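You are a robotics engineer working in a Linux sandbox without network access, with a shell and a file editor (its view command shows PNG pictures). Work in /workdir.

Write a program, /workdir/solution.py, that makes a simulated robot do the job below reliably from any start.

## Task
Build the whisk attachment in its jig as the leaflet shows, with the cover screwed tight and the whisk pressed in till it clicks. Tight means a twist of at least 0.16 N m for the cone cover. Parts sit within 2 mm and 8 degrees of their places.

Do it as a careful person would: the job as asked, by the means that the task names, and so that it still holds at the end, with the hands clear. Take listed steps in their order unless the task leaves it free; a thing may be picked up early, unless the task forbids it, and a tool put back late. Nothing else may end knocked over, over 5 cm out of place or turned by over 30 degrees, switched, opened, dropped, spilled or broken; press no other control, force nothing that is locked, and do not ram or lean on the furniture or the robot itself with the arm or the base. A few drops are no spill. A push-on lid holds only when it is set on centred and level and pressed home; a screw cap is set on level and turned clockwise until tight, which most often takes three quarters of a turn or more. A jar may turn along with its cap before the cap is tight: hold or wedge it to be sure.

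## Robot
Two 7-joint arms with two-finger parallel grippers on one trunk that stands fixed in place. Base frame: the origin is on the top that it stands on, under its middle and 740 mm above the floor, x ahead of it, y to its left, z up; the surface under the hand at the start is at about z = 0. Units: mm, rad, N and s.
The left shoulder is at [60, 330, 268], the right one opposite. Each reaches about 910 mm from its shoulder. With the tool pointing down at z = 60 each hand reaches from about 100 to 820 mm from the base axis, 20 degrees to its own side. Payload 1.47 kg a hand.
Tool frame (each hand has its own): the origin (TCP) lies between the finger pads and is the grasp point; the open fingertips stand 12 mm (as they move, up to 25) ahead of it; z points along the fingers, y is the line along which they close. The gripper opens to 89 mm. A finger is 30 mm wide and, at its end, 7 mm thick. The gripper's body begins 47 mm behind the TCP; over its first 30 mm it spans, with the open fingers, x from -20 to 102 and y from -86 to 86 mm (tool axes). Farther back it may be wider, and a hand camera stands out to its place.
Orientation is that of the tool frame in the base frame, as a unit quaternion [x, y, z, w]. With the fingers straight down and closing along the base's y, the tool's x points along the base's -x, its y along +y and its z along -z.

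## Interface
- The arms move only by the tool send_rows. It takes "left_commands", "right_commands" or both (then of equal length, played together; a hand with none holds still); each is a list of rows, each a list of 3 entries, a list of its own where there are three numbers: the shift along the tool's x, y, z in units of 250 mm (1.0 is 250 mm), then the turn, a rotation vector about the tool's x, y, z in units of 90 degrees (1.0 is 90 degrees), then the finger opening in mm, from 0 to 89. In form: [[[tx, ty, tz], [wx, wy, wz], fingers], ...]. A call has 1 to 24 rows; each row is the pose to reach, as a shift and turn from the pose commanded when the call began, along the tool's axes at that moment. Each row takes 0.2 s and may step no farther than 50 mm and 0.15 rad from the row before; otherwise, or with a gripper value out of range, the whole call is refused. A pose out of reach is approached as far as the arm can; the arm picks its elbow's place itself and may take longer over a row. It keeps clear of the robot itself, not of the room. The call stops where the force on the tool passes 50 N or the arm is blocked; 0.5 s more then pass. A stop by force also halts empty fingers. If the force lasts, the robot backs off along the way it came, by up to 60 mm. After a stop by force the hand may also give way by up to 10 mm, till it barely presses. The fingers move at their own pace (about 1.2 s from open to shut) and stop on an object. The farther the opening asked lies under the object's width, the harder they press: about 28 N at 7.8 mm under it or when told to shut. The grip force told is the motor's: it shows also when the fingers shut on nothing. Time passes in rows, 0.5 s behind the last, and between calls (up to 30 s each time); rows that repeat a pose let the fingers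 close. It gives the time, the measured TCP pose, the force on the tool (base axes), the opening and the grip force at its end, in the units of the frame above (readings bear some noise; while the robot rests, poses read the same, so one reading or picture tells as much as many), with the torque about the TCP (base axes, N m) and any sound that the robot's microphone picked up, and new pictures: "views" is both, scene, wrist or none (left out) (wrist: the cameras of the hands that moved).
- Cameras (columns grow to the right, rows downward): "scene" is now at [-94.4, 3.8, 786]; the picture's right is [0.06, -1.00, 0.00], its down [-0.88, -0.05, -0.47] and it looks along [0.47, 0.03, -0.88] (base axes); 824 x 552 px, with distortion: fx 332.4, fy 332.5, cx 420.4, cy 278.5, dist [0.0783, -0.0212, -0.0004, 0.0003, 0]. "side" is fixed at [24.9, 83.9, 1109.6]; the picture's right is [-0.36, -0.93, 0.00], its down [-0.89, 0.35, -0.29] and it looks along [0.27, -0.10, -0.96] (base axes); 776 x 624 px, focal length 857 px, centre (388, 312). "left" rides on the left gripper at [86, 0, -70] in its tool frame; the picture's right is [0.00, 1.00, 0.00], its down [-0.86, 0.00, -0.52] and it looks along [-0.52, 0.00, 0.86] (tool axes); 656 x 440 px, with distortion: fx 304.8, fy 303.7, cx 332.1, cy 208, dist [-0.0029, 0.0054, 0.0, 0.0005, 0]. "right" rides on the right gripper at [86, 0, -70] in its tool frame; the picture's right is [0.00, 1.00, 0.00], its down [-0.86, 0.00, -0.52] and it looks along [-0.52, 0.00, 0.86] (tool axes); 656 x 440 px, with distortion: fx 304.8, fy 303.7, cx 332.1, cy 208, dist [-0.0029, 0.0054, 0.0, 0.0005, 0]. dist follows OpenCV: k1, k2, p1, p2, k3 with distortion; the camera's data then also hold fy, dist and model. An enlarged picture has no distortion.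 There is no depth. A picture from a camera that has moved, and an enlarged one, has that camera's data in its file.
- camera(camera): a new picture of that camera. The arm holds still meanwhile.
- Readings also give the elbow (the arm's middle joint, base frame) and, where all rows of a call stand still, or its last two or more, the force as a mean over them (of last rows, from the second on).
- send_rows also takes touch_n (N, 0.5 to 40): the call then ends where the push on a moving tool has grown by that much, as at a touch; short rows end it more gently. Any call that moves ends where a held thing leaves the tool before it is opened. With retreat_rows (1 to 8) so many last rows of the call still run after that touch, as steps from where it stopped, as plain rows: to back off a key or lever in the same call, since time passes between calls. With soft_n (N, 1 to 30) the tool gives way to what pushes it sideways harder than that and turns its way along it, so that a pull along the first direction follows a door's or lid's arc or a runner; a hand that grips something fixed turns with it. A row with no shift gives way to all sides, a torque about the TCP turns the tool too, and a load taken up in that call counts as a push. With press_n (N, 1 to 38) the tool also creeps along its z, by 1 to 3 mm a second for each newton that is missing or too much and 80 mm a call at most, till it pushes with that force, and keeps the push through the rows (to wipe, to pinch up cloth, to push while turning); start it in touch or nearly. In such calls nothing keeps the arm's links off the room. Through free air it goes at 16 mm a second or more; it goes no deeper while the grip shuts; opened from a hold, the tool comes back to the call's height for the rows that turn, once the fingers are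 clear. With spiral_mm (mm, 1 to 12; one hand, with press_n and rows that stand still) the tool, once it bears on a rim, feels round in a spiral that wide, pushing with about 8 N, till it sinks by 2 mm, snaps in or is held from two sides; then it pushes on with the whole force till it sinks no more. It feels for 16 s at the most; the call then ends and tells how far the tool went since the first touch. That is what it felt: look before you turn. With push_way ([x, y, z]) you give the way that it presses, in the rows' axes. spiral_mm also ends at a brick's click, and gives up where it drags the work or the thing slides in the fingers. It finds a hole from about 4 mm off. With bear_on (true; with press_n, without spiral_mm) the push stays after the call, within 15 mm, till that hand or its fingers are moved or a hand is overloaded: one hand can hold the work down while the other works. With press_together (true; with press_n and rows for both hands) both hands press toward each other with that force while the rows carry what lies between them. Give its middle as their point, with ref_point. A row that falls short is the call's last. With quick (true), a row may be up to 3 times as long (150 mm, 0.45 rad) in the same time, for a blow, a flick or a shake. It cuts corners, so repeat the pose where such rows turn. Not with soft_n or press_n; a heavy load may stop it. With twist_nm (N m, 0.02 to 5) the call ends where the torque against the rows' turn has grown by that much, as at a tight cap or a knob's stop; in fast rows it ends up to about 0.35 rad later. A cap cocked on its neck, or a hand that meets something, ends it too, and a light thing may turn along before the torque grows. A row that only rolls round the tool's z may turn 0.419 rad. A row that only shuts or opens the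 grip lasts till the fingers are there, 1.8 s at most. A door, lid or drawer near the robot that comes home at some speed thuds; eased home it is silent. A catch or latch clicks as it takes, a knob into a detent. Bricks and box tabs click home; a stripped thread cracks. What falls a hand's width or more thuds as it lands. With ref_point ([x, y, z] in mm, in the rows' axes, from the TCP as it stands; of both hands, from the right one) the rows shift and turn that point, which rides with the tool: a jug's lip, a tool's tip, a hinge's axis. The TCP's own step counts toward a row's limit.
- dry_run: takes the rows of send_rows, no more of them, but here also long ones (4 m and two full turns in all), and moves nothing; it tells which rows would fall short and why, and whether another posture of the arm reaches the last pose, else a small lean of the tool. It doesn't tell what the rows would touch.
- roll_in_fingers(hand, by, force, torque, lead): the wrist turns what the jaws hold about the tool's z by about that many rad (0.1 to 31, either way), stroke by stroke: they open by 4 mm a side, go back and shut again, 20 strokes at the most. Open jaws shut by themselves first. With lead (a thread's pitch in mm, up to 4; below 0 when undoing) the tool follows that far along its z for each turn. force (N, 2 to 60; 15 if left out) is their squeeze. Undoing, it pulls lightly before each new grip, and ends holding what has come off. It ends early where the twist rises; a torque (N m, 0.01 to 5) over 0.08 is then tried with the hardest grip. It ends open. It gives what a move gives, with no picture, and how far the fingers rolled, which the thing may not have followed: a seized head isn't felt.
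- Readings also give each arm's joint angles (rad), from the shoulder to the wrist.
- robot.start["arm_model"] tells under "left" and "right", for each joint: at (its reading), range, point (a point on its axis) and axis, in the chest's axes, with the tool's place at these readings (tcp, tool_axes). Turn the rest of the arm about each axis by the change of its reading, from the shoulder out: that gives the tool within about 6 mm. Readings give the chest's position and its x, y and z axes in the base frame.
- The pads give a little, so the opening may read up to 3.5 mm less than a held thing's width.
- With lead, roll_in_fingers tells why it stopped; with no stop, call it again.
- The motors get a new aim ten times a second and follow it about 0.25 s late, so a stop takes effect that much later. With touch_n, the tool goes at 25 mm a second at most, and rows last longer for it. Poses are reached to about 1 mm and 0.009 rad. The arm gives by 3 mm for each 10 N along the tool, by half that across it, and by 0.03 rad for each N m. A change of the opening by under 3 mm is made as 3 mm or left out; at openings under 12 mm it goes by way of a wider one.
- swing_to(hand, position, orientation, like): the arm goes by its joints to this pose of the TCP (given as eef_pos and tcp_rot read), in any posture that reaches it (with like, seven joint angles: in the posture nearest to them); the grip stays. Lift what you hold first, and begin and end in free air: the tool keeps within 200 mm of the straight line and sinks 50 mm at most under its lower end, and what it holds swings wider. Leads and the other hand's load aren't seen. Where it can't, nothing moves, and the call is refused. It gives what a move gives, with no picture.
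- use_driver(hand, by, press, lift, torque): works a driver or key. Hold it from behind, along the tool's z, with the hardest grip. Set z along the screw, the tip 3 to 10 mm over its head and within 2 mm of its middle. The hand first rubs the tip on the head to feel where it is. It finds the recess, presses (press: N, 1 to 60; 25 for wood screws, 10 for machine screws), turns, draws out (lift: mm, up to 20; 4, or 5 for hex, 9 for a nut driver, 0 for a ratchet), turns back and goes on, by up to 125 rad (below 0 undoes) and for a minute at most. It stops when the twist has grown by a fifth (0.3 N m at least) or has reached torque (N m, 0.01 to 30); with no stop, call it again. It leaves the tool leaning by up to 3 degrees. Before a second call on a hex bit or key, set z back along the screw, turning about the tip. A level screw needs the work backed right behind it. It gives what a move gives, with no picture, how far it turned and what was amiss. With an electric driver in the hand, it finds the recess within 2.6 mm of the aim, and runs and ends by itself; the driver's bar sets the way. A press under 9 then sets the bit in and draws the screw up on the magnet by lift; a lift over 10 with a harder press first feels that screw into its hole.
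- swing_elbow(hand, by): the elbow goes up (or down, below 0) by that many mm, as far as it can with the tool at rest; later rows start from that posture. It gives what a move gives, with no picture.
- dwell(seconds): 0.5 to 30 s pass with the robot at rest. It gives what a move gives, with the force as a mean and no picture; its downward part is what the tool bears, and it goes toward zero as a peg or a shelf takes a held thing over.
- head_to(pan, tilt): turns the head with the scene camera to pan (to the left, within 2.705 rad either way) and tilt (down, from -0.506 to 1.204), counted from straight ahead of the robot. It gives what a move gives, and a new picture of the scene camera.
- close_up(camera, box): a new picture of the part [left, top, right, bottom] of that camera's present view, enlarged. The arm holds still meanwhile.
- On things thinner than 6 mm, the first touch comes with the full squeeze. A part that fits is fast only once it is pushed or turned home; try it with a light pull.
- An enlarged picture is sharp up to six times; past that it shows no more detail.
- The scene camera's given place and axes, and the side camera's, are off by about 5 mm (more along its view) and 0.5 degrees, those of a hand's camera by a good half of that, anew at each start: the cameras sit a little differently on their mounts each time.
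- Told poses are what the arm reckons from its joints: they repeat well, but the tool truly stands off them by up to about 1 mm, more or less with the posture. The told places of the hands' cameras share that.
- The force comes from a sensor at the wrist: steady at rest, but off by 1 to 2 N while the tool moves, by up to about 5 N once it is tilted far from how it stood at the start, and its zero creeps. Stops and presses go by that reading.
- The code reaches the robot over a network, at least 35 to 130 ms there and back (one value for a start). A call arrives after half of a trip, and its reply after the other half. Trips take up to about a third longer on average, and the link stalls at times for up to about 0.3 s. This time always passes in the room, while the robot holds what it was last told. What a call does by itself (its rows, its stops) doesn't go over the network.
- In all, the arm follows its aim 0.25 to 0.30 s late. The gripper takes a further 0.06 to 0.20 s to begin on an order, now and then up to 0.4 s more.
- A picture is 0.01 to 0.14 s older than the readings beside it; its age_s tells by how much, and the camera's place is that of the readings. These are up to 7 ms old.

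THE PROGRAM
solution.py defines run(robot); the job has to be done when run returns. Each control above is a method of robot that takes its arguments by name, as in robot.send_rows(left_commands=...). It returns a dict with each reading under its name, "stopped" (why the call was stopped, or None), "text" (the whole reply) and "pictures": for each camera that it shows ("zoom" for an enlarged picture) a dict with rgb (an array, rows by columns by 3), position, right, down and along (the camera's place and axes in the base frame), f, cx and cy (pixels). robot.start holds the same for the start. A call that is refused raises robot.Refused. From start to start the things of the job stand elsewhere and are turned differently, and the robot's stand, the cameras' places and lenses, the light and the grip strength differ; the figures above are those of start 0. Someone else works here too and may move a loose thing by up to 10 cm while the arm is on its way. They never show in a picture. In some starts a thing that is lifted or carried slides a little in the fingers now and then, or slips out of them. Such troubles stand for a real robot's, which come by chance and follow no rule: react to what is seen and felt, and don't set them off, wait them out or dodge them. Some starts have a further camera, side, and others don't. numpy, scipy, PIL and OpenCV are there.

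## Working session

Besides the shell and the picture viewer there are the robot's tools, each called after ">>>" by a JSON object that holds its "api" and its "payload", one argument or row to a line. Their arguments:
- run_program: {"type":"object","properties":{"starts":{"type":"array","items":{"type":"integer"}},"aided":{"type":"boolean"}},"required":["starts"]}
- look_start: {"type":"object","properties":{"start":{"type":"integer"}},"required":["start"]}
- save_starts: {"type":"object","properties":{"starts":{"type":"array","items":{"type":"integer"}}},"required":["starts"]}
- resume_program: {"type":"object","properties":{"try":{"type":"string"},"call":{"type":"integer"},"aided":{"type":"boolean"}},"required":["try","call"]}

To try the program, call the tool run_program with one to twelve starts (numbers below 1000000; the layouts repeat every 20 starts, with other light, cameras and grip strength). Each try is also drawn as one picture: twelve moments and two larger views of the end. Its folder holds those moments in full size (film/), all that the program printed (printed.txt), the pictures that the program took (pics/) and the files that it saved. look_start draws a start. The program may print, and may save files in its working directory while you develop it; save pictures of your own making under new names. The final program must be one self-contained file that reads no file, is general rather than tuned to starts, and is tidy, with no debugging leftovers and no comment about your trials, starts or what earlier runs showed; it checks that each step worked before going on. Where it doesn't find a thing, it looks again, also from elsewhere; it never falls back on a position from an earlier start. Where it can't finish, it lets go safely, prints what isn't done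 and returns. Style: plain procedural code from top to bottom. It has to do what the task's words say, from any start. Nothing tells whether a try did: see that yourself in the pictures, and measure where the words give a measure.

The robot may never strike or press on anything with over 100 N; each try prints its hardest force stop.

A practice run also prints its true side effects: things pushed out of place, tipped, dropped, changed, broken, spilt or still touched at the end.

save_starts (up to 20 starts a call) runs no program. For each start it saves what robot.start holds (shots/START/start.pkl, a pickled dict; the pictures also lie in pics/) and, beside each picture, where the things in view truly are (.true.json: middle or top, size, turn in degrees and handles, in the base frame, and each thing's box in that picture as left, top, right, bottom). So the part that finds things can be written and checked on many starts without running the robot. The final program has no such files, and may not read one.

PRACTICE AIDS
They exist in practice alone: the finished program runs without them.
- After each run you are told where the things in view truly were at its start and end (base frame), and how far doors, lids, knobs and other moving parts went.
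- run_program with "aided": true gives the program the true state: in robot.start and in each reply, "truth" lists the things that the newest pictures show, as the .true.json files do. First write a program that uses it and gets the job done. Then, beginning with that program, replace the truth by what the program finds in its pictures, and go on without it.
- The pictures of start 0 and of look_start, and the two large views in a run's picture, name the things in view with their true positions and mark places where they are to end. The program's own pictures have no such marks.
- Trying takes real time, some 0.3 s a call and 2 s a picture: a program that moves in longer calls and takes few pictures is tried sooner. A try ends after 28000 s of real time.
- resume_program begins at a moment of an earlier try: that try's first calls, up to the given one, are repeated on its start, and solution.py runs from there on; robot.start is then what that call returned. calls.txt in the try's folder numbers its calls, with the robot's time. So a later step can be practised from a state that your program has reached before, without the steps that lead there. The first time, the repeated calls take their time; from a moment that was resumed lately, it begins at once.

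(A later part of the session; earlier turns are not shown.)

```bash
cd /workdir; cat dev/src/50_find.py
```

```text
# ---------------------------------------------------------------- finding things

MAP_CORNER = np.array([-40.0, -700.0])
PROPPED = [1.24, 0.72]


def wide_view(robot, camera, whole, focal):
    """One large, sharp picture of what the camera faces, joined from six enlarged ones."""
    axes = np.stack([whole["right"], whole["down"], whole["along"]], 1)
    lens = np.array([[focal, 0, 1100], [0, focal, 500], [0, 0, 1.0]])
    canvas = np.zeros((1000, 2200, 3), np.uint8)
    for middle in [(x, y) for x in (0, -756, 756) for y in (-249, 249)]:
        corners = [whole["cx"], whole["cy"]] + whole["f"] / focal * (middle + np.outer([-1, 1], [406, 273]))
        box = np.clip(corners, 0, whole["rgb"].shape[1::-1]).ravel().tolist()
        tile = robot.close_up(camera=camera, box=box)["pictures"]["zoom"]
        rays = np.linalg.inv([[tile["f"], 0, tile["cx"] - 0.5], [0, tile["f"], tile["cy"] - 0.5], [0, 0, 1]])
        warp = lens @ axes.T @ np.stack([tile["right"], tile["down"], tile["along"]], 1) @ rays
        piece = cv2.warpPerspective(tile["rgb"], warp, canvas.shape[1::-1], borderMode=cv2.BORDER_REPLICATE)
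        inside = cv2.warpPerspective(np.ones(tile["rgb"].shape[:2], np.uint8), warp, canvas.shape[1::-1]) > 0
        shared = inside & (canvas.min(2) > 30) & (canvas.max(2) < 170)
        gain = np.median(canvas[shared] / (piece[shared] + 0.1), 0) if shared.sum() > 500 else 1
        fresh = inside & (canvas.max(2) == 0)
        canvas[fresh] = np.clip(piece[fresh] * gain, 1, 255)
    return make_view(dict(whole, rgb=canvas, f=focal, fy=focal, cx=1100.5, cy=500.5))


def bench_map(view):
    """The picture laid flat on the bench, a millimetre to the pixel, as the log of each colour over the bench's,
    and where it shows anything.  Rows count x and columns y from MAP_CORNER."""
    x, y = np.mgrid[:840, :1400] + MAP_CORNER[:, None, None]
    pixels = project(view, np.dstack([x, y, np.full(x.shape, 3.0)]))
    shown = within(view, pixels)
    flat = np.log(sample(cv2.blur(view["rgb"], (2, 2)), pixels + 0.5).astype(np.float32) + 6)
    view["bench"] = np.median(flat[shown & (x > 80) & (x < 560) & (np.abs(y) < 420)], 0)
    return (flat - view["bench"]) * shown[..., None], np.uint8(shown)


def map_cells(points):
    return np.int32(np.round(np.asarray(points)[:, :2] - MAP_CORNER))[:, ::-1]


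def disc_kernel(size):
    return cv2.getStructuringElement(cv2.MORPH_ELLIPSE, (size, size))


def quartered(image):
    return cv2.resize(image, None, fx=0.25, fy=0.25, interpolation=cv2.INTER_AREA)


def whiteness(flat):
    return np.clip((flat.mean(2) - 0.22) / 0.15, 0, 1) * (np.ptp(flat, axis=2) < 0.3)


def best_rectangle(mask, depth, width):
    """(score, level pose) of the rectangle that the mask fills most while it leaves the band round it empty."""
    small, found = quartered(mask), []
    x, y = 4.0 * np.mgrid[-30:31, -30:31]
    for turn in np.radians(np.r_[-87:91:3]):
        beyond = np.maximum(np.abs(x * np.cos(turn) + y * np.sin(turn)) - depth / 2,
                            np.abs(y * np.cos(turn) - x * np.sin(turn)) - width / 2)
        inner, band = beyond < 0, (beyond >= 0) & (beyond < 20)
        scores = cv2.filter2D(small, -1, inner / inner.sum() - band / band.sum(), borderType=cv2.BORDER_CONSTANT)
        _, score, _, (column, row) = cv2.minMaxLoc(scores)
        found.append((score, (np.r_[MAP_CORNER + 4 * np.array([row, column]) + 1.5, 0], spin(turn))))
    return max(found, key=first)


def cover_up(mask, view, pose, depth, width, height):
    """Blanks the place in the map that a box standing at the pose takes up."""
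    corners = np.array([(x * depth / 2, y * width / 2, z) for x in (-1, 1) for y in (-1, 1) for z in (0, height)])
    corners = on_plane(view, project(view, corners @ pose[1].T + np.r_[pose[0][:2], 0]), 3)
    cv2.fillConvexPoly(mask, cv2.convexHull(map_cells(corners)), 0)


def fit_top(view, name, pose, height):
    """Lays the top of the jig's plate or of the whisk holder on the picture, from its pose in the map."""
    middle = on_plane(view, project(view, pose[0] + 3 * UP), height)
    tries = [match(view, name, (middle, pose[1] @ spin(turn)), 12) for turn in np.linspace(-0.07, 0.07, 7)]
    return fit(view, name, max(tries, key=first)[1])


def find_jig(view):
    """The jig is a white plate with a blue ring."""
    flat, _ = bench_map(view)
    blue = np.clip((flat[..., 2] - flat[..., 0] - 0.4) / 0.2, 0, 1)
    near_blue = cv2.dilate(cv2.blur(blue, (9, 9)), np.ones((91, 91)))
    _, pose = best_rectangle(np.maximum(whiteness(flat), blue) * near_blue, 99, 125)
    pose, share = fit_top(view, "jig", pose, PLATE_TOP)
    if share < 0.4:
        raise Trouble("the jig isn't in sight")
    return pose


def leaflet_discs(view, outline):
    """The leaflet leans back from its foot, the side of its outline that faces the camera most, to the bench's wall."""
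    corners = cv2.approxPolyDP(cv2.convexHull(outline), 12, True)[:, 0, ::-1] + MAP_CORNER
    sides = []
    for a, b in zip(corners, np.roll(corners, 1, 0)):
        inward = (b - a)[::-1] * [1, -1]
        inward = inward * np.sign(inward @ (corners.mean(0) - a))
        sides.append((inward @ (a - view["eye"][:2]), (a + b) / 2, bearing_of(inward)))
    _, foot, turn = max(sides, key=first)
    depth, aside = ((outline[:, 0, ::-1] + MAP_CORNER - foot) @ spin(turn)[:2, :2]).T
    middle = (aside[depth < 18].min() + aside[depth < 18].max()) / 2
    blocks = np.array([(x, middle + y, 9, min(2 * x + 12, 270))
                       for x in range(2, 200, 12) for y in np.linspace(-206, 206, 36)]
                      + [(300, middle + y, 120, 100) for y in range(-780, 781, 60)])
    return np.c_[blocks[:, :2] @ spin(turn)[:2, :2].T + foot, blocks[:, 2:]]


def find_furniture(view, jig):
    """The discs that stand for the jig, the whisk holder and the leaflet; the map; where in it parts may show."""
    flat, free = bench_map(view)
    white, blocks = whiteness(flat), [jig_discs(jig)]
    cover_up(free, view, jig, 101, 129, PLATE_TOP)
    cover_up(free, view, jig, 62, 62, stack_top())
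    cover_up(free, view, (np.array([34, 0, 0]), np.eye(3)), 148, 72, 0)
    cover_up(free, view, (np.zeros(3), np.eye(3)), 90, 120, 0)
    score, holder = best_rectangle(white * free, 68, 132)
    if score > 0.6:
        holder, _ = fit_top(view, "holder", holder, HOLDER_TOP)
        blocks.append(slab(holder, 64, 134, HOLDER_TOP + 1))
        cover_up(free, view, holder, 66, 136, HOLDER_TOP)
    solid = cv2.morphologyEx(np.uint8(white * free > 0.5), cv2.MORPH_CLOSE, np.ones((7, 7)))
    cv2.drawContours(solid, cv2.findContours(solid, cv2.RETR_EXTERNAL, cv2.CHAIN_APPROX_SIMPLE)[0], -1, 1, -1)
    solid = cv2.morphologyEx(solid, cv2.MORPH_OPEN, disc_kernel(31))
    for outline in cv2.findContours(solid, cv2.RETR_EXTERNAL, cv2.CHAIN_APPROX_SIMPLE)[0]:
        if cv2.contourArea(outline) > 20000:
            cv2.drawContours(free, [outline], -1, 0, -1)
            cv2.drawContours(free, [outline], -1, 0, 9)
            if outline[:, 0, 1].max() + MAP_CORNER[0] > 500:
                blocks.append(leaflet_discs(view, outline))
    return np.vstack(blocks), flat, free


def blots(flat, free):
    """(middle, half its extent) of each patch of the map that stands out from the bench.  Thin shadows and broad
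    areas don't count, and long patches come in pieces."""
    ground = np.uint8(np.clip(quartered(flat * free[..., None]) * 100 + 128, 0, 255))
    odd = flat - cv2.resize(cv2.medianBlur(ground, 31), flat.shape[1::-1]) / 100 + 1.28
    dark = cv2.morphologyEx(np.uint8(odd.mean(2) < -0.27) * free, cv2.MORPH_OPEN, disc_kernel(5))
    vivid = np.uint8((odd.mean(2) > 0.27) | (np.ptp(odd, axis=2) > 0.25)) * free
    vivid = cv2.morphologyEx(vivid, cv2.MORPH_OPEN, np.ones((2, 2)))
    odd = cv2.morphologyEx(dark | vivid, cv2.MORPH_CLOSE, disc_kernel(7))
    odd = cv2.morphologyEx(odd, cv2.MORPH_TOPHAT, np.ones((111, 111)))
    _, labels, stats, _ = cv2.connectedComponentsWithStats(odd)
    pieces = [np.float32(np.argwhere(labels[top:top + height, left:left + width] == label) + [top, left] + MAP_CORNER)
              for label, (left, top, width, height, area) in enumerate(stats) if label and area > 40]
    found = []
    while pieces:
        points = pieces.pop()
        middle, half = cv2.minEnclosingCircle(points)
        if half > 52:
            beyond = (points - middle) @ np.linalg.svd(points - middle, full_matrices=False)[2][0] > 0
            pieces += [points[beyond], points[~beyond]]
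        elif len(points) > 40 and middle[0] > 15 and abs(middle[1]) < 660 and np.linalg.norm(middle) < 800:
            found.append((np.r_[middle, 3], half))
    return found


def merit_of(view, name, pose):
    """About 1 where the part truly is: by its edges, by its colour and, from afar, by the plain bench round it."""
    part, edges = PARTS[name], seen_edges(view, name, pose)
    size = pixels_per_mm(view, pose[0])
    if len(edges) < 25 or not within(view, project(view, middle_of(name, pose)), 0.7 * part["radius"] * size):
        return -1.0
    pixels = edge_normals(view, edges, pose)[0]
    hull = cv2.convexHull(np.int32(np.round(pixels)))
    left, top = np.maximum(hull.min((0, 1)) - int(5 * size), 0)
    right, bottom = hull.max((0, 1)) + int(5 * size)
    shades = np.log(view["rgb"][top:bottom, left:right] + 6.0) - view["bench"]
    shades = np.dstack([shades.mean(2), shades[..., 0] - shades[..., 1], shades[..., 2] - shades[..., 1]])
    outside = cv2.fillConvexPoly(np.ones(shades.shape[:2], np.uint8), hull - [left, top], 0)
    outside = cv2.distanceTransform(outside, cv2.DIST_L2, 3) / size
    inner, band = shades[outside == 0], shades[(outside > 2) & (outside < 4.5)]
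    colour = np.r_[np.percentile(inner[:, 0], 75), inner[:, 1:].mean(0)]
    spread = np.r_[0.3, 0.03 + 0.15 * np.abs(part["colour"][1:]).max() * np.ones(2)]
    shown = len(edges) / len(seen_edges(dict(view, solids=[], fingers=[]), name, pose))
    merit = accord(*agreement(view, name, pose)) / part["usual"][int(looks_fallen(name, pose))] * min(1, shown + 0.4)
    if "fingers" not in view:
        crowded = np.sum((band[:, 0] > 0.35) | (np.abs(band[:, 1:]).max(1) > 0.25)) / max(len(band), 1)
        merit = min(merit, 1.1) - 0.8 * crowded
    usual = np.array(part["colour"])
    if lying(pose):
        usual[1:] *= np.clip(colour[1:] @ usual[1:] / (usual[1:] @ usual[1:]), 0.35, 1.5)
    return merit - 0.03 * np.sum(((colour - usual) / spread) ** 2)


def rest_match(view, name, spot, radius, angles, fineness=3.0):
    """(score, pose, angles) of the part resting near the spot at these angles: turn, slant and twist about its axis."""
    position, rotation = resting(name, spot, angles[0], angles[1])
    return *match(view, name, (position, rotation @ spin(angles[2])), radius, fineness), np.array(angles)


def search(view, name, spot, radius, slant):
    """(merit, pose): where within radius mm of the spot the part agrees best with the picture at about this slant."""
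    period = TURN / PARTS[name]["folds"] if PARTS[name]["folds"] else 0
    twists, changes, tries = np.unique(np.arange(6) * period / 6), [], []
    starts = [[(0, slant, twist) for twist in twists]]
    if abs(slant) != QUARTER:
        turns = np.arange(0, np.pi, TURN / (8 if slant > 1 else 24))
        starts = [[(half + turn, slant, twist) for turn in turns for twist in twists[::3]] for half in (0, np.pi)]
        changes = np.diag([0.13 / np.cos(slant), 0.08, period / 4])[:2 + bool(period)]
    for group in starts:
        _, pose, angles = max((rest_match(view, name, spot, radius, angles, 1.6 if len(changes) else 3)
                               for angles in group), key=first)
        for size, change in itertools.product((1, 1, 0.5, 0.25), changes):
            middle = np.r_[middle_of(name, pose)[:2], spot[2]]
            _, pose, angles = max((rest_match(view, name, middle, 3, angles + k * size * change, 1.6 / size ** 0.5)
                                   for k in (0, -1, 1)), key=first)
        if merit_of(view, name, pose) > 0.1:
            pose, _ = locate(view, name, pose, 2)
        tries.append((merit_of(view, name, pose), pose))
    return max(tries, key=first)


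def another_gear(view, name, pose, but):
    """Whether a small gear at this pose would show just where a known one does, but for the given one."""
    gears = [(name, pose)] + [(thing["name"], thing["pose"]) for thing in state["fitted"] + state["loose"]
                              if thing["name"] in SMALL_GEARS and thing is not but]
    pixels = project(view, [along(place, PARTS[gear]["height"] - 5) for gear, place in gears])
    near = np.linalg.norm(pixels[1:] - pixels[0], axis=1) < 7 * pixels_per_mm(view, pose[0])
    return name in SMALL_GEARS and near.any()


def search_closely(view, name, spots, radius, known=None):
    """(merit, pose) of the part near one of the spots in a hand's picture, be it standing, propped up or fallen.
    known is the loose thing that it has been noted as, if any."""
    view["bench"] = np.log(np.median(view["rgb"][:len(view["rgb"]) * 2 // 3:4, ::4], (0, 1)) + 6)
    tries = []
    for slants in ([QUARTER], PROPPED + PARTS[name]["slants"]):
        tries += [search(view, name, spot, radius, slant) for spot in spots for slant in slants]
        tries = [(-1.0 if another_gear(view, name, pose, known) else merit, pose) for merit, pose in tries]
        if max(tries, key=first)[0] > 0.9 and all(spot[2] == 0 for spot in spots):
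            return max(tries, key=first)
    for merit, pose in sorted(tries, key=first)[-3:]:
        for reach in (2.5, 1.5) if merit > 0 else ():
            pose, _ = fit(view, name, pose, rise=4, lean=0.1, reach=reach)
        if not another_gear(view, name, pose, known):
            tries.append((merit_of(view, name, pose) - 0.03, pose))
    return max(tries, key=first)


def lying_whisk(spot, turn, twist, blocks):
    """The pose of the whisk with its middle over spot, its balloon on the bench and its ferrule on what lies there."""
    steps, way = np.arange(0, 46, 3.0), spin(turn)[:2, 0]
    under = np.where(gaps(spot[:2] + np.outer(steps - 79.5, way), blocks) < -1, blocks[:, 3], 0).max(1)
    slant = np.min((21.5 - np.minimum(under, 17) - np.where(steps < 10, 2.5, 7)) / (125 - steps))
    position, rotation = resting("whisk", spot, turn, slant)
    return np.r_[position[:2], 21.5 - 125 * slant], rotation @ spin(twist)


def search_whisk(view, spot, turn, blocks):
    """(merit, pose) of the whisk that lies roughly with its middle over spot and its balloon that way."""
    for radius, turns, twists in ((18, np.linspace(-0.16, 0.16, 9), 3), (7, np.linspace(-0.03, 0.03, 5), 7)):
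        score, pose = max((match(view, "whisk", lying_whisk(spot, turn + more, twist, blocks), radius, 1.6)
                           for more in turns for twist in np.arange(twists) * TURN / 8 / twists), key=first)
        spot, turn = middle_of("whisk", pose), bearing_of(pose[1][:, 2])
    return score / PARTS["whisk"]["usual"], pose


def whisk_hints(view, flat, free):
    """(middle, turn) for the places of the map where most fine edges run as the whisk's wires would."""
    shown = cv2.circle(cv2.dilate(free, np.ones((41, 41))), map_cells([state["jig"][0]])[0].tolist(), 95, 1, -1)
    field = edge_field(dict(image=cv2.GaussianBlur(flat * 80, (0, 0), 0.7)), 1)[0] * shown[..., None]
    field = cv2.GaussianBlur(quartered(field), (0, 0), 0.7)
    edges, turns, scores = part_edges("whisk", np.array([-900.0, 0, 80]), True), np.arange(36) * TURN / 36, []
    for turn in turns:
        rows, columns = (spin(turn)[:2, :2] @ [edges[:, 2] - 79.5, edges[:, 1]] / 4 + 23.5).astype(int)
        kernel = np.zeros((47, 47, 2), np.float32)
        np.add.at(kernel, (rows, columns), doubled((spin(turn)[:2, :2] @ [edges[:, 5], edges[:, 4]]).T * [1, -1]))
        scores.append(sum(cv2.filter2D(field[..., k], -1, kernel[..., k], borderType=cv2.BORDER_CONSTANT)
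                          for k in (0, 1)))
    scores, hints = np.array(scores), []
    for _ in range(8):
        k, row, column = np.unravel_index(scores.argmax(), scores.shape)
        middle = np.r_[MAP_CORNER + 4 * np.array([row, column]) + 1.5, 3]
        ferrule, balloon = (on_plane(view, project(view, middle + way * spin(turns[k])[:, 0]), z)
                            for way, z in ((-45, 10), (45, 22)))
        hints.append(((ferrule + balloon) / 2, bearing_of(balloon - ferrule)))
        scores[np.arange(k - 3, k + 4) % 36, max(row - 12, 0):row + 13, max(column - 12, 0):column + 13] = 0
    return hints


def loose_ones(name):
    return [thing for thing in state["loose"] if thing["name"] == name]


def missing_parts():
    names = ORDER[len(state["fitted"]):]
    for thing in state["loose"]:
        names.remove(thing["name"])
    return names


def vacant(own):
    """Whether these discs keep off the robot, the leaflet, the wall, the jig's middle and the loose things.
    The whisk's wires may pass over them."""
    blocks = [discs(thing["name"], thing["pose"]) for thing in state["loose"] if thing["name"] != "whisk"]
    blocks += [[[*along(thing["pose"], height)[:2], 1, 0] for height in range(10, 46, 5)]
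               for thing in state["loose"] if thing["name"] == "whisk"]
    blocks += [tall_furniture(), [*state["jig"][0][:2], 30, 0]]
    return apart(own, np.vstack(blocks)) > -3 and trunk_room(own) > -7


def doubt(name, spot, radius):
    """What speaks against a place where the part was looked for in vain."""
    return 0.35 * sum(other == name and np.linalg.norm((place - spot)[:2]) < radius
                      for other, place in state["looked in vain"])


def unclaimed(view, free):
    """The free part of the map without the places where the known loose things show."""
    free = free.copy()
    for thing in state["loose"]:
        (position, rotation), edges = thing["pose"], seen_edges(view, thing["name"], thing["pose"])
        edges = edges[edges[:, 2] < 55]
        if len(edges):
            hull = cv2.convexHull(map_cells(on_plane(view, project(view, edges[:, :3] @ rotation.T + position), 3)))
            cv2.drawContours(cv2.fillConvexPoly(free, hull, 0), [hull], -1, 0, 5)
    return free


def has_room(name, pose):
    """Whether the part can be at this pose.  One that doesn't stand may rest on other things."""
    return vacant(discs(name, pose) * [1, 1, 0.4 if askew(pose) else 1, 1])


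def sightings(view, name, spots, slants):
    """(merit, name, pose) of the part at these patches of the map, from where it was lost outward."""
    part, lost, found = PARTS[name], state["last had"].get(name, state["jig"][0]), []
    for spot, half in sorted(spots, key=lambda blot: np.linalg.norm((blot[0] - lost)[:2])):
        middle = on_plane(view, project(view, spot), part["height"] / 2) * [1, 1, 0]
        for slant in slants if half > 0.55 * part["radius"] else []:
            merit, pose = search(view, name, middle, max(half - part["radius"], 0) + 8, slant)
            found += [(merit - doubt(name, middle, half + 15), name, pose)] * bool(has_room(name, pose))
        if missing_parts() == [name] and max(found, key=first, default=[0])[0] > 0.9:
            break
    return found


def note_parts(view, flat, free):
    """Adds the missing parts that the picture shows to the loose things: first standing ones, then fallen ones."""
    if "whisk" in missing_parts():
        merit, pose = max((search_whisk(view, spot, turn, obstacles())
                           for spot, turn in whisk_hints(view, flat, free)), key=first)
        if merit > 0.85:
            state["loose"].append(dict(name="whisk", pose=pose))
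    tries = []
    for fallen, least in ((False, 0.75), (True, 0.5)):
        spots = [(spot, half) for spot, half in blots(flat, unclaimed(view, free))
                 if half > 36 or vacant(np.array([[*spot[:2], 5, 0]]))]
        for name in sorted(set(missing_parts()) - {"whisk"}):
            tries += sightings(view, name, spots, PROPPED + PARTS[name]["slants"] if fallen else [QUARTER])
        for merit, name, pose in sorted(tries, key=lambda found: -found[0] - PARTS[found[1]]["radius"] / 100):
            if merit > least and name in missing_parts() and has_room(name, pose):
                state["loose"].append(dict(name=name, pose=pose))


def calibrate(robot, hand, jig):
    """Looks at the jig from several sides to learn how the hand's camera sits.  Gives the jig as this hand has it."""
    views, poses = [], []
    nearest = azimuth(hand, jig[0]) + SIDE[hand] * np.radians(25)
    for turn, back, height in ((0, 10, 170), (0, 30, 105), (1.1, 30, 105), (2.2, 30, 105)):
        yaw = nearest + SIDE[hand] * turn
        travel(robot, hand, np.r_[jig[0] + spin(yaw) @ [back, 0, height], yaw, 0], OPEN, rest=3)
        views.append(hand_view(robot, hand, jig[0], 78))
        pose, share = locate(views[-1], "jig", jig, 25 if not poses else 10, rise=5)
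        pose, share = fit(views[-1], "jig", pose, rise=5, lean=0.01, reach=4)
        if share < 0.4:
            raise Trouble("the jig isn't where it was seen")
        poses.append(pose)
        jig = (np.r_[pose[0][:2], PLATE_TOP], spin(heading(pose[1])))
    start = unknown = np.r_[np.zeros(6), jig[0][:2], heading(jig[1])]
    marks = []
    for view, pose in zip(views, poses):
        edges = seen_edges(view, "jig", pose)
        marks.append((view, edges[:, :3]) + snap(view, edges, pose, 2))

    def misses(trial):
        return np.concatenate([
            weight * ((project(remounted(view, trial[:6]), points @ spin(trial[8]).T + [*trial[6:8], PLATE_TOP])
                       - found) * normals).sum(1) for view, points, found, normals, weight in marks])

    for soft in (8, 4, 2, 1, 1):
        unknown = solve(misses, start, [3, 3, 3, 0.003, 0.003, 0.003, 20, 20, 0.2], unknown, soft)
    state[hand]["mount"] = state[hand]["mount"] + unknown[:6]
    return np.r_[unknown[6:8], PLATE_TOP], spin(unknown[8])


def look_closely(robot, name, centre):
    """Looks from two sides for a part that may have fallen on something near centre.  Says whether it was found."""
    hand, blocks, tries = nearer_hand(centre), obstacles(), [(0.0, None)]
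    park(robot, OTHER[hand])
    for yaw in easy_yaw(hand, centre) + SIDE[hand] * np.array([0, 1.7]):
        pose = lifted_clear(hand, np.r_[(centre + spin(yaw) @ [50, 0, 0])[:2], 150, yaw, 0], OPEN, 30)
        if arm_room(hand, pose) < 20 or max(tries, key=first)[0] > 0.9:
            continue
        travel(robot, hand, pose, OPEN, rest=3)
        for quarter in itertools.product((-37, 37), (-37, 37), [0]):
            middle = np.r_[centre[:2], 15] + quarter
            view = hand_view(robot, hand, middle, 50 + PARTS[name]["radius"])
            view["solids"] = [(thing["name"], thing["pose"]) for thing in state["fitted"]
                              if thing["name"] in ("cup", "cover")]
            spots = [floor_at(middle + shift, blocks) for shift in itertools.product((-25, 0, 25), (-25, 0, 25), [0])]
            merit, found = search_closely(view, name, [spot * [1, 1, spot[2] < 70] for spot in spots], 17)
            tries.append((merit - doubt(name, middle_of(name, found), 20), found))
    merit, found = max(tries, key=first)
    if merit > 0.6:
        state["loose"].append(dict(name=name, pose=found))
    return merit > 0.6


def look_around(robot, name):
    """Looks for a part with the hands' cameras where the head's can't see: by the mast, the arms and the jig.
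    Says whether it was found."""
    jig = state["jig"][0]
    for x, y, yaw in ((230, 60, 3.3), (jig[0] + 40, 170, 1.2), (300, 470, 3.0), (jig[0] - 40, 400, 0.6)):
        for hand, side in SIDE.items():
            park(robot, OTHER[hand])
            pose = lifted_clear(hand, np.array([x, side * y, 250, side * yaw, 0]), OPEN, 30)
            pose[3] = side * np.clip(yaw, side * azimuth(hand, pose) + 0.3, 9)
            travel(robot, hand, pose, OPEN, rest=3)
            view = wide_view(robot, hand, robot.camera(camera=hand)["pictures"][hand], 1100)
            view = remounted(view, state[hand]["mount"])
            flat, free = bench_map(view)
            for finger in np.split(finger_points(OPEN)[finger_points(OPEN)[:, 1].argsort()], 2):
                outline = on_plane(view, project(view, here(hand)[:3] + finger @ tool_axes(here(hand)).T), 3)
                cv2.fillConvexPoly(free, cv2.convexHull(map_cells(outline)), 0)
            note_parts(view, flat, cv2.erode(free, disc_kernel(9)))
            if loose_ones(name):
                return True
    return False


def survey(robot):
    """Looks over the bench and notes where everything is.  The first time it also measures the jig with both hands."""
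    for hand in SIDE:
        park(robot, hand, FOLDED)
    pan = state["pan"]
    view = wide_view(robot, "scene", robot.head_to(pan=pan, tilt=1.09)["pictures"]["scene"], 1400)
    for hand in SIDE:
        park(robot, hand, READY)
    if state["jig"] is None:
        state["pan"] = 0.2 - 0.4 * (pan > 0)
        seen = find_jig(view)
        state["furniture"] = find_furniture(view, seen)[0]
        for hand in SIDE:
            park(robot, OTHER[hand])
            state[hand]["jig"] = calibrate(robot, hand, seen)
        state.update(jig=state["right"]["jig"], head_error=state["right"]["jig"][0] - seen[0], pan=pan)
    view["eye"] = view["eye"] + state["head_error"] * [1, 1, 0]
    state["furniture"], flat, free = find_furniture(view, state["jig"])
    plain = cv2.medianBlur(free * np.uint8((np.abs(flat.mean(2)) < 0.4) & (np.ptp(flat, axis=2) < 0.2)), 5)
    state.update(loose=[], plain=cv2.distanceTransform(plain, cv2.DIST_L2, 3))
    note_parts(view, flat, free)
    state.update(surveyed=True, untouched=True)
```

```bash
cd /workdir; sed -n 60,188p dev/src/40_room.py; cat dev/replay.py; cat dev/ed.py
```

```text
def hand_points(pose, opening, held=None):
    """Points on the outside of the hand at this pose, and of what it holds."""
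    points = [finger_points(opening), BODY_POINTS]
    if held:
        (position, rotation), bottom = held["pose"], 0.0
        for radius, top in PARTS[held["name"]]["bulk"]:
            angles = np.linspace(0, TURN, int(8 + radius / 2), endpoint=False)
            for r, z in ((radius, bottom), (radius, (bottom + top) / 2), (radius, top), (radius / 2, bottom)):
                points.append(arc(r, z, angles)[:, :3] @ rotation.T + position)
            bottom = top
    return np.vstack(points) @ tool_axes(pose).T + pose[:3]


def gaps(points, blocks):
    """Level distances from each point to each disc."""
    return np.hypot(points[:, :1] - blocks[:, 0], points[:, 1:2] - blocks[:, 1]) - blocks[:, 2]


def apart(some, others):
    """The least level distance between two sets of discs."""
    return (gaps(some, others) - some[:, 2:3]).min(initial=999)


def clearance(points, blocks):
    """The least level distance from the points to a disc that reaches up to them."""
    return np.where(points[:, 2:] < blocks[:, 3] + 1, gaps(points, blocks), 99).min(initial=99)


def lift_needed(points, blocks, margin):
    """How far the points must rise to pass over the bench and all discs within margin of them."""
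    return np.where(gaps(points, blocks) < margin, blocks[:, 3] - points[:, 2:], -999).max(initial=-points[:, 2].min())


def lifted_clear(hand, pose, opening, by):
    """The pose, raised if need be till the hand and what it holds are so far over the things near them."""
    return raised(pose, max(0, lift_needed(hand_points(pose, opening, state[hand]["held"]), obstacles(), 10) + by))


def wrist_spot(pose):
    return pose[:2] - WRIST_BACK * tool_axes(pose)[:2, 2]


def trunk_room(points):
    """The least level distance from the points to the space that the robot keeps round its mast and its arms' feet."""
    return gaps(points, np.array([[0, 0, 30], *([*base, 73] for base in SHOULDER.values())])).min()


def arm_room(hand, pose):
    """Roughly how far (mm) the pose lies inside what the arm can do; below 0 it is outside."""
    wrist = wrist_spot(pose)
    stretch = np.linalg.norm(wrist - SHOULDER[hand])
    return min(stretch - 195, 725 - stretch - 0.6 * max(pose[2] - 100, 0), np.linalg.norm(wrist) - 75,
               np.linalg.norm(wrist - SHOULDER[OTHER[hand]]) - 135, trunk_room(hand_points(pose, 20)))


def route(hand, goal, step, delay=0.0):
    """Poses from here to the goal, with the wrist on a curve round the shoulder.  The hand does its turning with the
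    fingers down, and begins it after the share delay of the way (below 0: ends it that much early)."""
    ends = (here(hand), goal)
    radii = [np.linalg.norm(wrist_spot(pose) - SHOULDER[hand]) for pose in ends]
    angles = [azimuth(hand, wrist_spot(pose)) for pose in ends]
    turns = np.array([[pose[3] - angle, pose[4]] for pose, angle in zip(ends, angles)])
    if np.ptp(turns[:, 0]) > 0.5:
        turns = np.array([turns[0], turns[0] * [1, 0], turns[1] * [1, 0], turns[1]])
    turned = np.r_[0, np.linalg.norm(np.diff(turns, axis=0), axis=1).cumsum()]
    length = np.hypot(np.ptp(radii), max(radii) * np.ptp(angles))
    count = int(max(length / step, turned[-1] / 0.125 / (1 - abs(delay)))) + 1
    progress = (np.linspace(0, 1, count + 1) - max(delay, 0)) / (1 - abs(delay)) * turned[-1]
    radii, angles, poses = (np.linspace(*pair, count + 1) for pair in (radii, angles, ends))
    poses[:, 3] = np.interp(progress, turned, turns[:, 0]) + angles
    poses[:, 4] = np.interp(progress, turned, turns[:, 1])
    for pose, radius, angle in zip(poses, radii, angles):
        pose[:2] += SHOULDER[hand] + radius * spin(angle)[:2, 0] - wrist_spot(pose)
    return poses


def travel(robot, hand, goal, opening=None, rest=2):
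    """Takes the hand to the goal over whatever stands between: high and brisk when empty, low when it carries."""
    held, blocks = state[hand]["held"], obstacles()
    width = reading(hand, "width") if held else max(reading(hand, "width"), opening or 0)
    poses = max((route(hand, goal, 30 if held else 40, delay) for delay in (0, 0.5, -0.5)),
                key=lambda poses: min(20, *(trunk_room(hand_points(pose, width, held)) for pose in poses)))
    floor = np.array([pose[2] + lift_needed(hand_points(pose, width, held), blocks, 14) for pose in poses])
    floor = floor + 12 if held else np.maximum(floor + 25, 105)
    floor = np.array([floor[max(k - 1, 0):k + 2].max() for k in range(len(floor))])
    steps = np.arange(len(poses))
    lowest = np.maximum(poses[0, 2] - 14 * steps, goal[2] - 22 * steps[::-1]) if held else poses[:, 2]
    poses[:, 2] = np.maximum(floor, lowest)
    stopped = move(robot, hand, [*poses, goal], opening, rest=rest, step=46)
    if stopped:
        raise Trouble(stopped)
    if np.abs((here(hand) - goal) * [1, 1, 1, 100, 100]).max() > 1.5:
        move(robot, hand, [goal], rest=rest)
    if np.abs((here(hand) - goal) * [1, 1, 1, 100, 100]).max() > 4:
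        state[hand]["out of reach"].append(goal)
        raise Trouble("the arm didn't get to its place")


def ruled_out(hand, goal):
    return any(np.abs((goal - pose) * [1, 1, 0, 50, 50]).max() < 4 for pose in state[hand]["out of reach"])


def in_reach(robot, hand, goal, opening):
    """Asks the robot whether the arm gets to the goal and the space over it, unless that is plain."""
    if ruled_out(hand, goal):
        return False
    if arm_room(hand, goal) > 70 and abs(goal[4]) < 0.1:
        return True
    poses = route(hand, raised(goal, 70), 60)
    poses = [*poses[np.unique(np.linspace(1, len(poses) - 1, 16).astype(int))], raised(goal, 35), goal]
    short = "short" in robot.dry_run(**{f"{hand}_commands": rows_for(hand, poses, opening)})["text"]
    state[hand]["out of reach"] += [goal] * short
    return not short


def swing(robot, hand, pose, posture):
    """Takes the hand to the pose with the arm's joints as near to the posture as can be."""
    turn = Rotation.from_matrix(tool_axes(pose)).as_quat().tolist()
    state["readings"] = robot.swing_to(hand=hand, position=pose[:3].tolist(), orientation=turn, like=list(posture))


def park(robot, hand, posture=None):
    """Takes the empty hand up and aside and, if one is given, the arm into that posture."""
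    goal = np.array([330, 460 * SIDE[hand], 320, 1.3 * SIDE[hand], 0])
    if np.linalg.norm(here(hand)[:3] - goal[:3]) > 20:
        travel(robot, hand, goal, rest=0)
    if posture and np.abs(reading(hand, "joint angles") - posture)[:3].max() > 0.3:
        swing(robot, hand, goal, posture)
import pickle,glob,cv2,json,os,numpy as np,functools,sys,time
src=''.join(open(f).read() for f in sorted(glob.glob('/workdir/dev/src/*.py'))); exec(src)
@functools.lru_cache(None)
def index(d): return [(f,json.load(open(f))) for f in glob.glob(d+'/pics/*zoom.json')]
@functools.lru_cache(None)
def fits(run): return pickle.load(open(glob.glob(f'/workdir/runs/{run}*')[0]+'/fits.pkl','rb'))
def load(run,k):
    d=glob.glob(f'/workdir/runs/{run}*')[0]; r=[r for r in fits(run) if r['k']==k][0]; V=r['view']
    f,j=min(index(d),key=lambda x:abs(x[1]['f']-V['focal'][0])*10+abs(x[1]['cx']-.5-V['centre'][0])+abs(x[1]['cy']-.5-V['centre'][1])+np.linalg.norm(x[1]['position']-V['eye'])+50*np.linalg.norm(x[1]['right']-V['axes'][:,0]))
    A=V['axes']
    v=make_view(dict(rgb=cv2.imread(f[:-4]+'png')[:,:,::-1],right=A[:,0],down=A[:,1],along=A[:,2],position=V['eye'],f=1,cx=0,cy=0)); v.update(V)
    return v,r
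def overlay(v,name,pose,text='',zoom=1):
    im=cv2.resize(v['rgb'][:,:,::-1],None,fx=zoom,fy=zoom,interpolation=cv2.INTER_CUBIC); e=seen_edges(v,name,pose)
    for a,b in (project(v,e[:,:3]@pose[1].T+pose[0])+.5)*zoom-.5: cv2.circle(im,(int(a*8),int(b*8)),6,(0,255,0),-1,cv2.LINE_AA,3)
    cv2.putText(im,text,(100*zoom,20),0,.6,(0,255,255),2); return im
def montage(ims,n=3,W=520):
    ims=[cv2.resize(i[:,(i.shape[1]-int(i.shape[0]*1.1))//2:][:,:int(i.shape[0]*1.1)],(W,int(W/1.1)),interpolation=cv2.INTER_AREA) for i in ims]
    n=min(n,len(ims))
    while len(ims)%n: ims.append(ims[0]*0)
    cv2.imwrite('/workdir/tmp/m.jpg',np.vstack([np.hstack(ims[k:k+n]) for k in range(0,len(ims),n)]),[1,90])
def P_(pose): return ' '.join(f'{v:.1f}' for v in pose[0]) + f" y{np.degrees(bearing_of(pose[1][:, 2]) if lying(pose) else heading(pose[1])):.1f} t{np.degrees(tilt(pose[1])):.1f}"
def wide(run,call):
    v=pickle.load(open(glob.glob(f'/workdir/runs/{run}*')[0]+f'/wide{call:04d}.pkl','rb')); v['image']=cv2.GaussianBlur(16*np.sqrt(v['rgb'].astype(np.float32)+4),(0,0),1.0); return v
def crop(v,name,pose,h=40,text='',size=400):
    c=middle_of(name,pose); p=project(v,c); z=size/2/(pixels_per_mm(v,c)*h); M=np.array([[z,0,size/2-z*p[0]],[0,z,size/2-z*p[1]]])
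    im=cv2.warpAffine(np.ascontiguousarray(v['rgb'][:,:,::-1]),M,(size,size),flags=cv2.INTER_CUBIC); e=seen_edges(v,name,pose)
    for a,b in project(v,e[:,:3]@pose[1].T+pose[0])@M[:,:2].T+M[:,2]: cv2.circle(im,(int(a*8),int(b*8)),6,(0,255,0),-1,cv2.LINE_AA,3)
    cv2.putText(im,text,(5,20),0,.55,(0,255,255),2); return im
def grid(ims,n=4):
    n=min(n,len(ims))
    while len(ims)%n: ims.append(ims[0]*0)
    cv2.imwrite('/workdir/tmp/m.jpg',np.vstack([np.hstack(ims[k:k+n]) for k in range(0,len(ims),n)]),[1,90])
def ed(f,*pairs):
    p='/workdir/dev/src/'+f; s=open(p).read()
    for a,b in zip(pairs[::2],pairs[1::2]):
        assert s.count(a)==1,(f,s.count(a),a[:80])
        s=s.replace(a,b)
    open(p,'w').write(s)
def fn(f,name,new):
    import re
    p='/workdir/dev/src/'+f; s=open(p).read()
    m=re.search(r'^def '+name+r'\(.*?(?=^\n\n(?:def |# -|class |[A-Z_]+ =)|\Z)',s,re.S|re.M); assert m,name
    s=s[:m.start()]+new.strip('\n')+'\n'+s[m.end():] if new.strip() else s[:m.start()]+s[m.end()+2:]
    open(p,'w').write(s)
```

```bash
cd /workdir; sed -n 154,296p dev/src/10_models.py; cat dev/debug.py
```

```text
def tilt(rotation):
    return np.arccos(np.clip(rotation[2, 2], -1, 1))


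def bearing_of(vector):
    return np.arctan2(vector[1], vector[0])


def lying(pose):
    return abs(pose[1][2, 2]) < 0.85


def askew(pose):
    return abs(pose[1][2, 2]) < 0.985


def upright(pose):
    return pose[1][2, 2] > 0.85


def looks_fallen(name, pose):
    """Whether the thing shows the edges of a fallen one; a small gear does at a slight tilt."""
    return not upright(pose) or name in SMALL_GEARS and askew(pose)


def along(pose, height):
    """The point so far up a thing's axis."""
    return pose[0] + height * pose[1][:, 2]


def middle_of(name, pose):
    return along(pose, PARTS[name]["height"] / 2)


def pointing(name, pose, way):
    """The pose or, for a lying part that is the same at both ends, the one of its two whose axis points that way."""
    if name in SAME_AT_BOTH_ENDS and lying(pose) and pose[1][:, 2] @ way < 0:
        return along(pose, PARTS[name]["height"]), pose[1] * [1, -1, -1]
    return pose


def resting(name, spot, turn, slant):
    """The pose of a part that rests at spot's height with its middle over spot and its axis slant rad over level."""
    part = PARTS[name]
    rotation = spin(turn) @ Rotation.from_rotvec([0, QUARTER - slant, 0]).as_matrix()
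    tops = [top for _, top in part["bulk"]]
    lowest = min(z * np.sin(slant) - radius * np.cos(slant)
                 for (radius, top), bottom in zip(part["bulk"], [0] + tops) for z in (bottom, top))
    return np.r_[spot[:2] - part["height"] / 2 * rotation[:2, 2], spot[2] - lowest], rotation


def wrap(angle, period=TURN):
    return (angle + period / 2) % period - period / 2


def arc(radius, z, angles):
    c, s = np.cos(angles), np.sin(angles)
    return np.stack([radius * c, radius * s, z + 0 * c, -s, c, 0 * c], 1)


def stroke(a, b, spacing=1.2):
    a, b = np.array(a, float), np.array(b, float)
    length = np.linalg.norm(b - a)
    count = max(1, int(length / spacing))
    return np.c_[a + np.outer((np.arange(count) + 0.5) / count, b - a), np.tile((b - a) / length, (count, 1))]


def lathe_edges(profile, rims, sides, eye):
    """Points and tangents on the circles and outlines of a turned shape, seen from eye."""
    edges = [arc(r, z, np.linspace(0, TURN, int(16 + 4 * r), endpoint=False))
             for k, (r, z) in enumerate(profile) if r > 0 and (rims is None or k in rims)]
    for (r0, z0), (r1, z1) in (profile[k:k + 2] for k in sides):
        graze = (r0 + (r1 - r0) * (eye[2] - z0) / (z1 - z0)) / np.hypot(eye[0], eye[1])
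        if abs(graze) < 0.97:
            for angle in np.arctan2(eye[1], eye[0]) + np.arccos(graze) * np.array([-1, 1]):
                edges.append(stroke(spin(angle) @ [r0, 0, z0], spin(angle) @ [r1, 0, z1]))
    return np.vstack(edges)


@functools.cache
def section(profile):
    """The inside of a turned shape's section, in tenths of a millimetre."""
    solid = cv2.fillPoly(np.zeros((700, 400), np.uint8), [np.int32(np.round(np.array(profile) * 10 + [0, 10]))], 1)
    return cv2.erode(solid, np.ones((3, 3)))


def shaded(profile, points, eye):
    """Which of the points the turned shape hides from eye."""
    way = (eye - points) / np.linalg.norm(eye - points, axis=1, keepdims=True)
    rays = points[:, None] + np.r_[0.5:4:0.3, 4:100:1.3][:, None] * way[:, None]
    rows = np.clip(rays[..., 2] * 10 + 10.5, 0, 699).astype(int)
    columns = np.clip(np.hypot(rays[..., 0], rays[..., 1]) * 10 + 0.5, 0, 399).astype(int)
    return section(tuple(profile))[rows, columns].any(1)


def rectangle(depth, width):
    corners = [(x * depth / 2, y * width / 2, 0) for x, y in ((1, 1), (-1, 1), (-1, -1), (1, -1), (1, 1))]
    return np.vstack([stroke(a, b, 3) for a, b in zip(corners, corners[1:])])


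def jig_edges(eye):
    angles = np.radians(np.r_[-70:71:2.5, 110:251:2.5])
    facing = np.cos(angles) * eye[0] + np.sin(angles) * eye[1]
    return np.vstack([arc(36.9, 8, angles[facing <= 36.9]), arc(36.9, 0, angles[facing > 36.9]),
                      arc(29.4, 0, angles[facing < 29.4]), arc(29.4, 7.6, angles[facing >= 29.4]),
                      rectangle(94.9, 122.9)])


def wire_edges(eye):
    wire = np.vstack([stroke((r0, 0, z0), (r1, 0, z1), 5) for (r0, z0), (r1, z1) in zip(WIRE, WIRE[1:])])
    wires = np.vstack([(wire.reshape(-1, 3) @ spin(k * TURN / 8).T).reshape(-1, 6) for k in range(8)])
    aside = np.cross(wires[:, 3:], eye - wires[:, :3])
    aside = np.c_[WIRE_RADIUS * aside / np.linalg.norm(aside, axis=1, keepdims=True), 0 * aside]
    return np.vstack([wires + aside, wires - aside])


def shape_of(name, fallen):
    return PARTS[name].get("fallen", PARTS[name]) if fallen else PARTS[name]


@functools.cache
def line_edges(name, fallen):
    lines = shape_of(name, fallen).get("lines", [])
    return np.vstack([np.zeros((0, 6))] + [stroke(a, b) for line in lines for a, b in zip(line, line[1:])])


def part_edges(name, eye, fallen):
    """Points and tangents on the edges of a thing that show from eye, all in the thing's own frame."""
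    if name not in PARTS:
        return jig_edges(eye) if name == "jig" else rectangle(60, 130)
    part = shape_of(name, fallen)
    edges = [lathe_edges(part["profile"], part.get("rims"), part.get("sides", []), eye), line_edges(name, fallen)]
    solids = [(part["profile"], np.zeros(3))]
    if part.get("pins"):
        edges += [lathe_edges(PIN, [2, 3], [1], eye - spot) + np.r_[spot, 0, 0, 0] for spot in PIN_SPOTS]
        solids += [(PIN, spot) for spot in PIN_SPOTS]
    if part.get("wires"):
        edges.append(wire_edges(eye))
    edges = np.vstack(edges)
    for profile, spot in solids:
        edges = edges[~shaded(profile, edges[:, :3] - spot, eye - spot)]
    return edges


# ======== dev wrapper
import pickle, time, base64, traceback
_log = open('log.txt', 'w', buffering=1); _n = [0]; _rec = []; _quiet = [0]
def L(*a):
    print(f'[{_n[0]}]', *[np.round(x, 2).tolist() if isinstance(x, (np.ndarray, float)) else x for x in a], file=_log)
def P_(pose): return ' '.join(f'{v:.1f}' for v in pose[0]) + f" y{np.degrees(bearing_of(pose[1][:, 2]) if lying(pose) else heading(pose[1])):.1f} t{np.degrees(tilt(pose[1])):.1f}"
class _Rob:
    def __init__(s, r): s._r = r; s.start = r.start; s.Refused = r.Refused
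    def __getattr__(s, k):
        def f(**kw):
            _n[0] += 1
            try: r = (k == 'send_rows' and '_inject' in globals() and _inject(s._r, kw)) or getattr(s._r, k)(**kw)
            except s.Refused as e:
                L('REFUSED', k, str(e)[:300]); raise
            if k == 'dry_run': L('dry', r["text"][:420].replace('hand would fall short','').replace('no clear posture reaches the last pose from here','NP'))
            elif k not in ('close_up', 'camera'):
                h = kw.get('hand') or ('left' if 'left_commands' in kw else 'right')
                extra = [l for l in r['text'].split('\n') if not l.startswith(('time_s', 'left_', 'right_', 'chest', 'head pan')) and 'joints allow' not in l]
                extra = ' | '.join(extra).replace("the force on the tool changed by as much as was asked; the commanded pose now lies on the row's line, as far along as the tool got", 'TOUCH')
                m = measured_pose_of(r, h)
                L(k[:4], h[0], r['time_s'], *r[h + '_eef_pos'], m, 'F', *r[h + '_wrist_force'], 'T', r[h + '_wrist_torque'][2], 'q', *[round(x, 1) for x in r[h + '_joint angles']], 'g', r[h + '_grasp_force'], 'w', r[h + '_width'], ' '.join(f'{a[:5]}={b}' for a, b in kw.items() if isinstance(b, (int, float))), extra)
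            return r
        return f
def measured_pose_of(r, h):
    a = Rotation.from_quat(r[h + '_tcp_rot']).as_matrix()
    return f"y{np.degrees(np.arctan2(-a[0,1],a[1,1])):.1f} l{np.degrees(np.arctan2(a[2,0],-a[2,2])):.1f}"
_make_view = make_view
def make_view(picture, position=None):
    v = _make_view(picture, position); v['call'] = _n[0]; return v
_k = [0]
def _show(view, name, pose, out, share, a=(), k={}, tag='fit'):
    _k[0] += 1
    L('  ' + tag, _k[0], name, P_(out), 's', float(share))
    im = view['rgb'][:, :, ::-1].copy()
    e = seen_edges(view, name, out)
    if len(e):
        for u, v in project(view, e[:, :3] @ out[1].T + out[0]): cv2.circle(im, (int(u * 8), int(v * 8)), 6, (0, 255, 0), -1, cv2.LINE_AA, 3)
    cv2.putText(im, f'{_k[0]} c{_n[0]} {name} {share:.2f}', (100, 20), 0, 0.6, (0, 255, 255), 2)
    cv2.imwrite(f'fit{_k[0]:03d}.jpg', im)
    _rec.append(dict(k=_k[0], name=name, pose=pose, out=out, share=share, a=a, kw=k, view={q: view[q] for q in ('eye', 'axes', 'focal', 'centre', 'call', 'fingers', 'solids', 'bench') if q in view}))
_fit = fit
def fit(view, name, pose, *a, **k):
    out, share = _fit(view, name, pose, *a, **k)
    if not _quiet[0] and view['rgb'].shape[1] < 2000: _show(view, name, pose, out, share, a, k)
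    return out, share
_search = search
def search(view, name, spot, radius, slant):
    _quiet[0] += 1
    try: merit, pose = _search(view, name, spot, radius, slant)
    finally: _quiet[0] -= 1
    if view['rgb'].shape[1] < 2000: _show(view, name, pose, pose, merit, (spot, radius, slant), {}, 'srch')
    return merit, pose
_search_whisk = search_whisk
def search_whisk(view, *a):
    merit, pose = _search_whisk(view, *a)
    if view['rgb'].shape[1] < 2000: L('  srchw', P_(pose), float(merit))
    return merit, pose
_note_parts = note_parts
def note_parts(view, flat, free):
    t0 = time.process_time(); had = len(state['loose'])
    _note_parts(view, flat, free)
    im = view['rgb'][:, :, ::-1].copy()
    for t in state['loose']:
        e = seen_edges(view, t['name'], t['pose'])
        for u, v in project(view, e[:, :3] @ t['pose'][1].T + t['pose'][0]): cv2.circle(im, (int(u * 8), int(v * 8)), 5, (0, 255, 0), -1, cv2.LINE_AA, 3)
        cv2.putText(im, t['name'], tuple(int(x) for x in project(view, t['pose'][0]) + [15, 25]), 0, 0.7, (0, 255, 255), 2)
    cv2.imwrite(f'wide{_n[0]:04d}.jpg', im, [1, 80])
    pickle.dump(dict({q: w for q, w in view.items() if q not in ('image', 'fields')}, state={k: v for k, v in state.items() if k not in ('readings', 'plain')}, had=had), open(f'wide{_n[0]:04d}.pkl', 'wb'))
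    L('NOTED', f'{time.process_time() - t0:.0f}s', '; '.join(f"{t['name']} {t['pose'][0][0]:.0f} {t['pose'][0][1]:.0f}" + ('' if upright(t['pose']) else f" T{np.degrees(tilt(t['pose'][1])):.0f}") for t in state['loose'][had:]), 'MISSING', missing_parts())
def _traced(name):
    inner = globals()[name]
    def outer(*a, **k):
        L('>>', name, *[x['name'] if isinstance(x, dict) else x for x in a[1:] if isinstance(x, (str, dict, float, int))])
        return inner(*a, **k)
    globals()[name] = outer
for _f in 'survey look_around look_closely stroke_seal take put_down line_up screw_cover insert_whisk press_whisk_from_above look_in_place finish'.split(): _traced(_f)
def mark(tag):
    L('MARK', tag)
    pickle.dump({k: ({q: w for q, w in v.items() if q != 'pictures'} if k == 'readings' else np.uint8(np.minimum(v, 255)) if k == 'plain' else v) for k, v in state.items()}, open(f'state_{_n[0]}.pkl', 'wb'))
_next_step = next_step; _stuck = []
class _GiveUp(Exception): pass
def next_step(robot):
    try: _next_step(robot)
    except (Trouble, robot.Refused) as e:
        L('TROUBLE', str(e)[:300]); mark('trouble'); _stuck.append(len(state['fitted']))
        if 'nowhere' in str(e) or _stuck[-5:] == _stuck[-1:] * 5: raise _GiveUp()
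        raise
    mark(f"{len(state['fitted'])} fitted")
_run = run
def run(robot):
    r = _Rob(robot)
    try:
        if RESUME:
            import zlib
            state.update(pickle.loads(zlib.decompress(base64.b64decode(RESUME[1])))); _n[0] = RESUME[0]
            globals().get('resumed', work)(r)
        else:
            _run(r)
    except _GiveUp: print('GAVE UP')
    except Exception:
        L('CRASH', traceback.format_exc()); raise
    finally:
        pickle.dump(_rec, open('fits.pkl', 'wb'))
MOST_TROUBLES = 30
```

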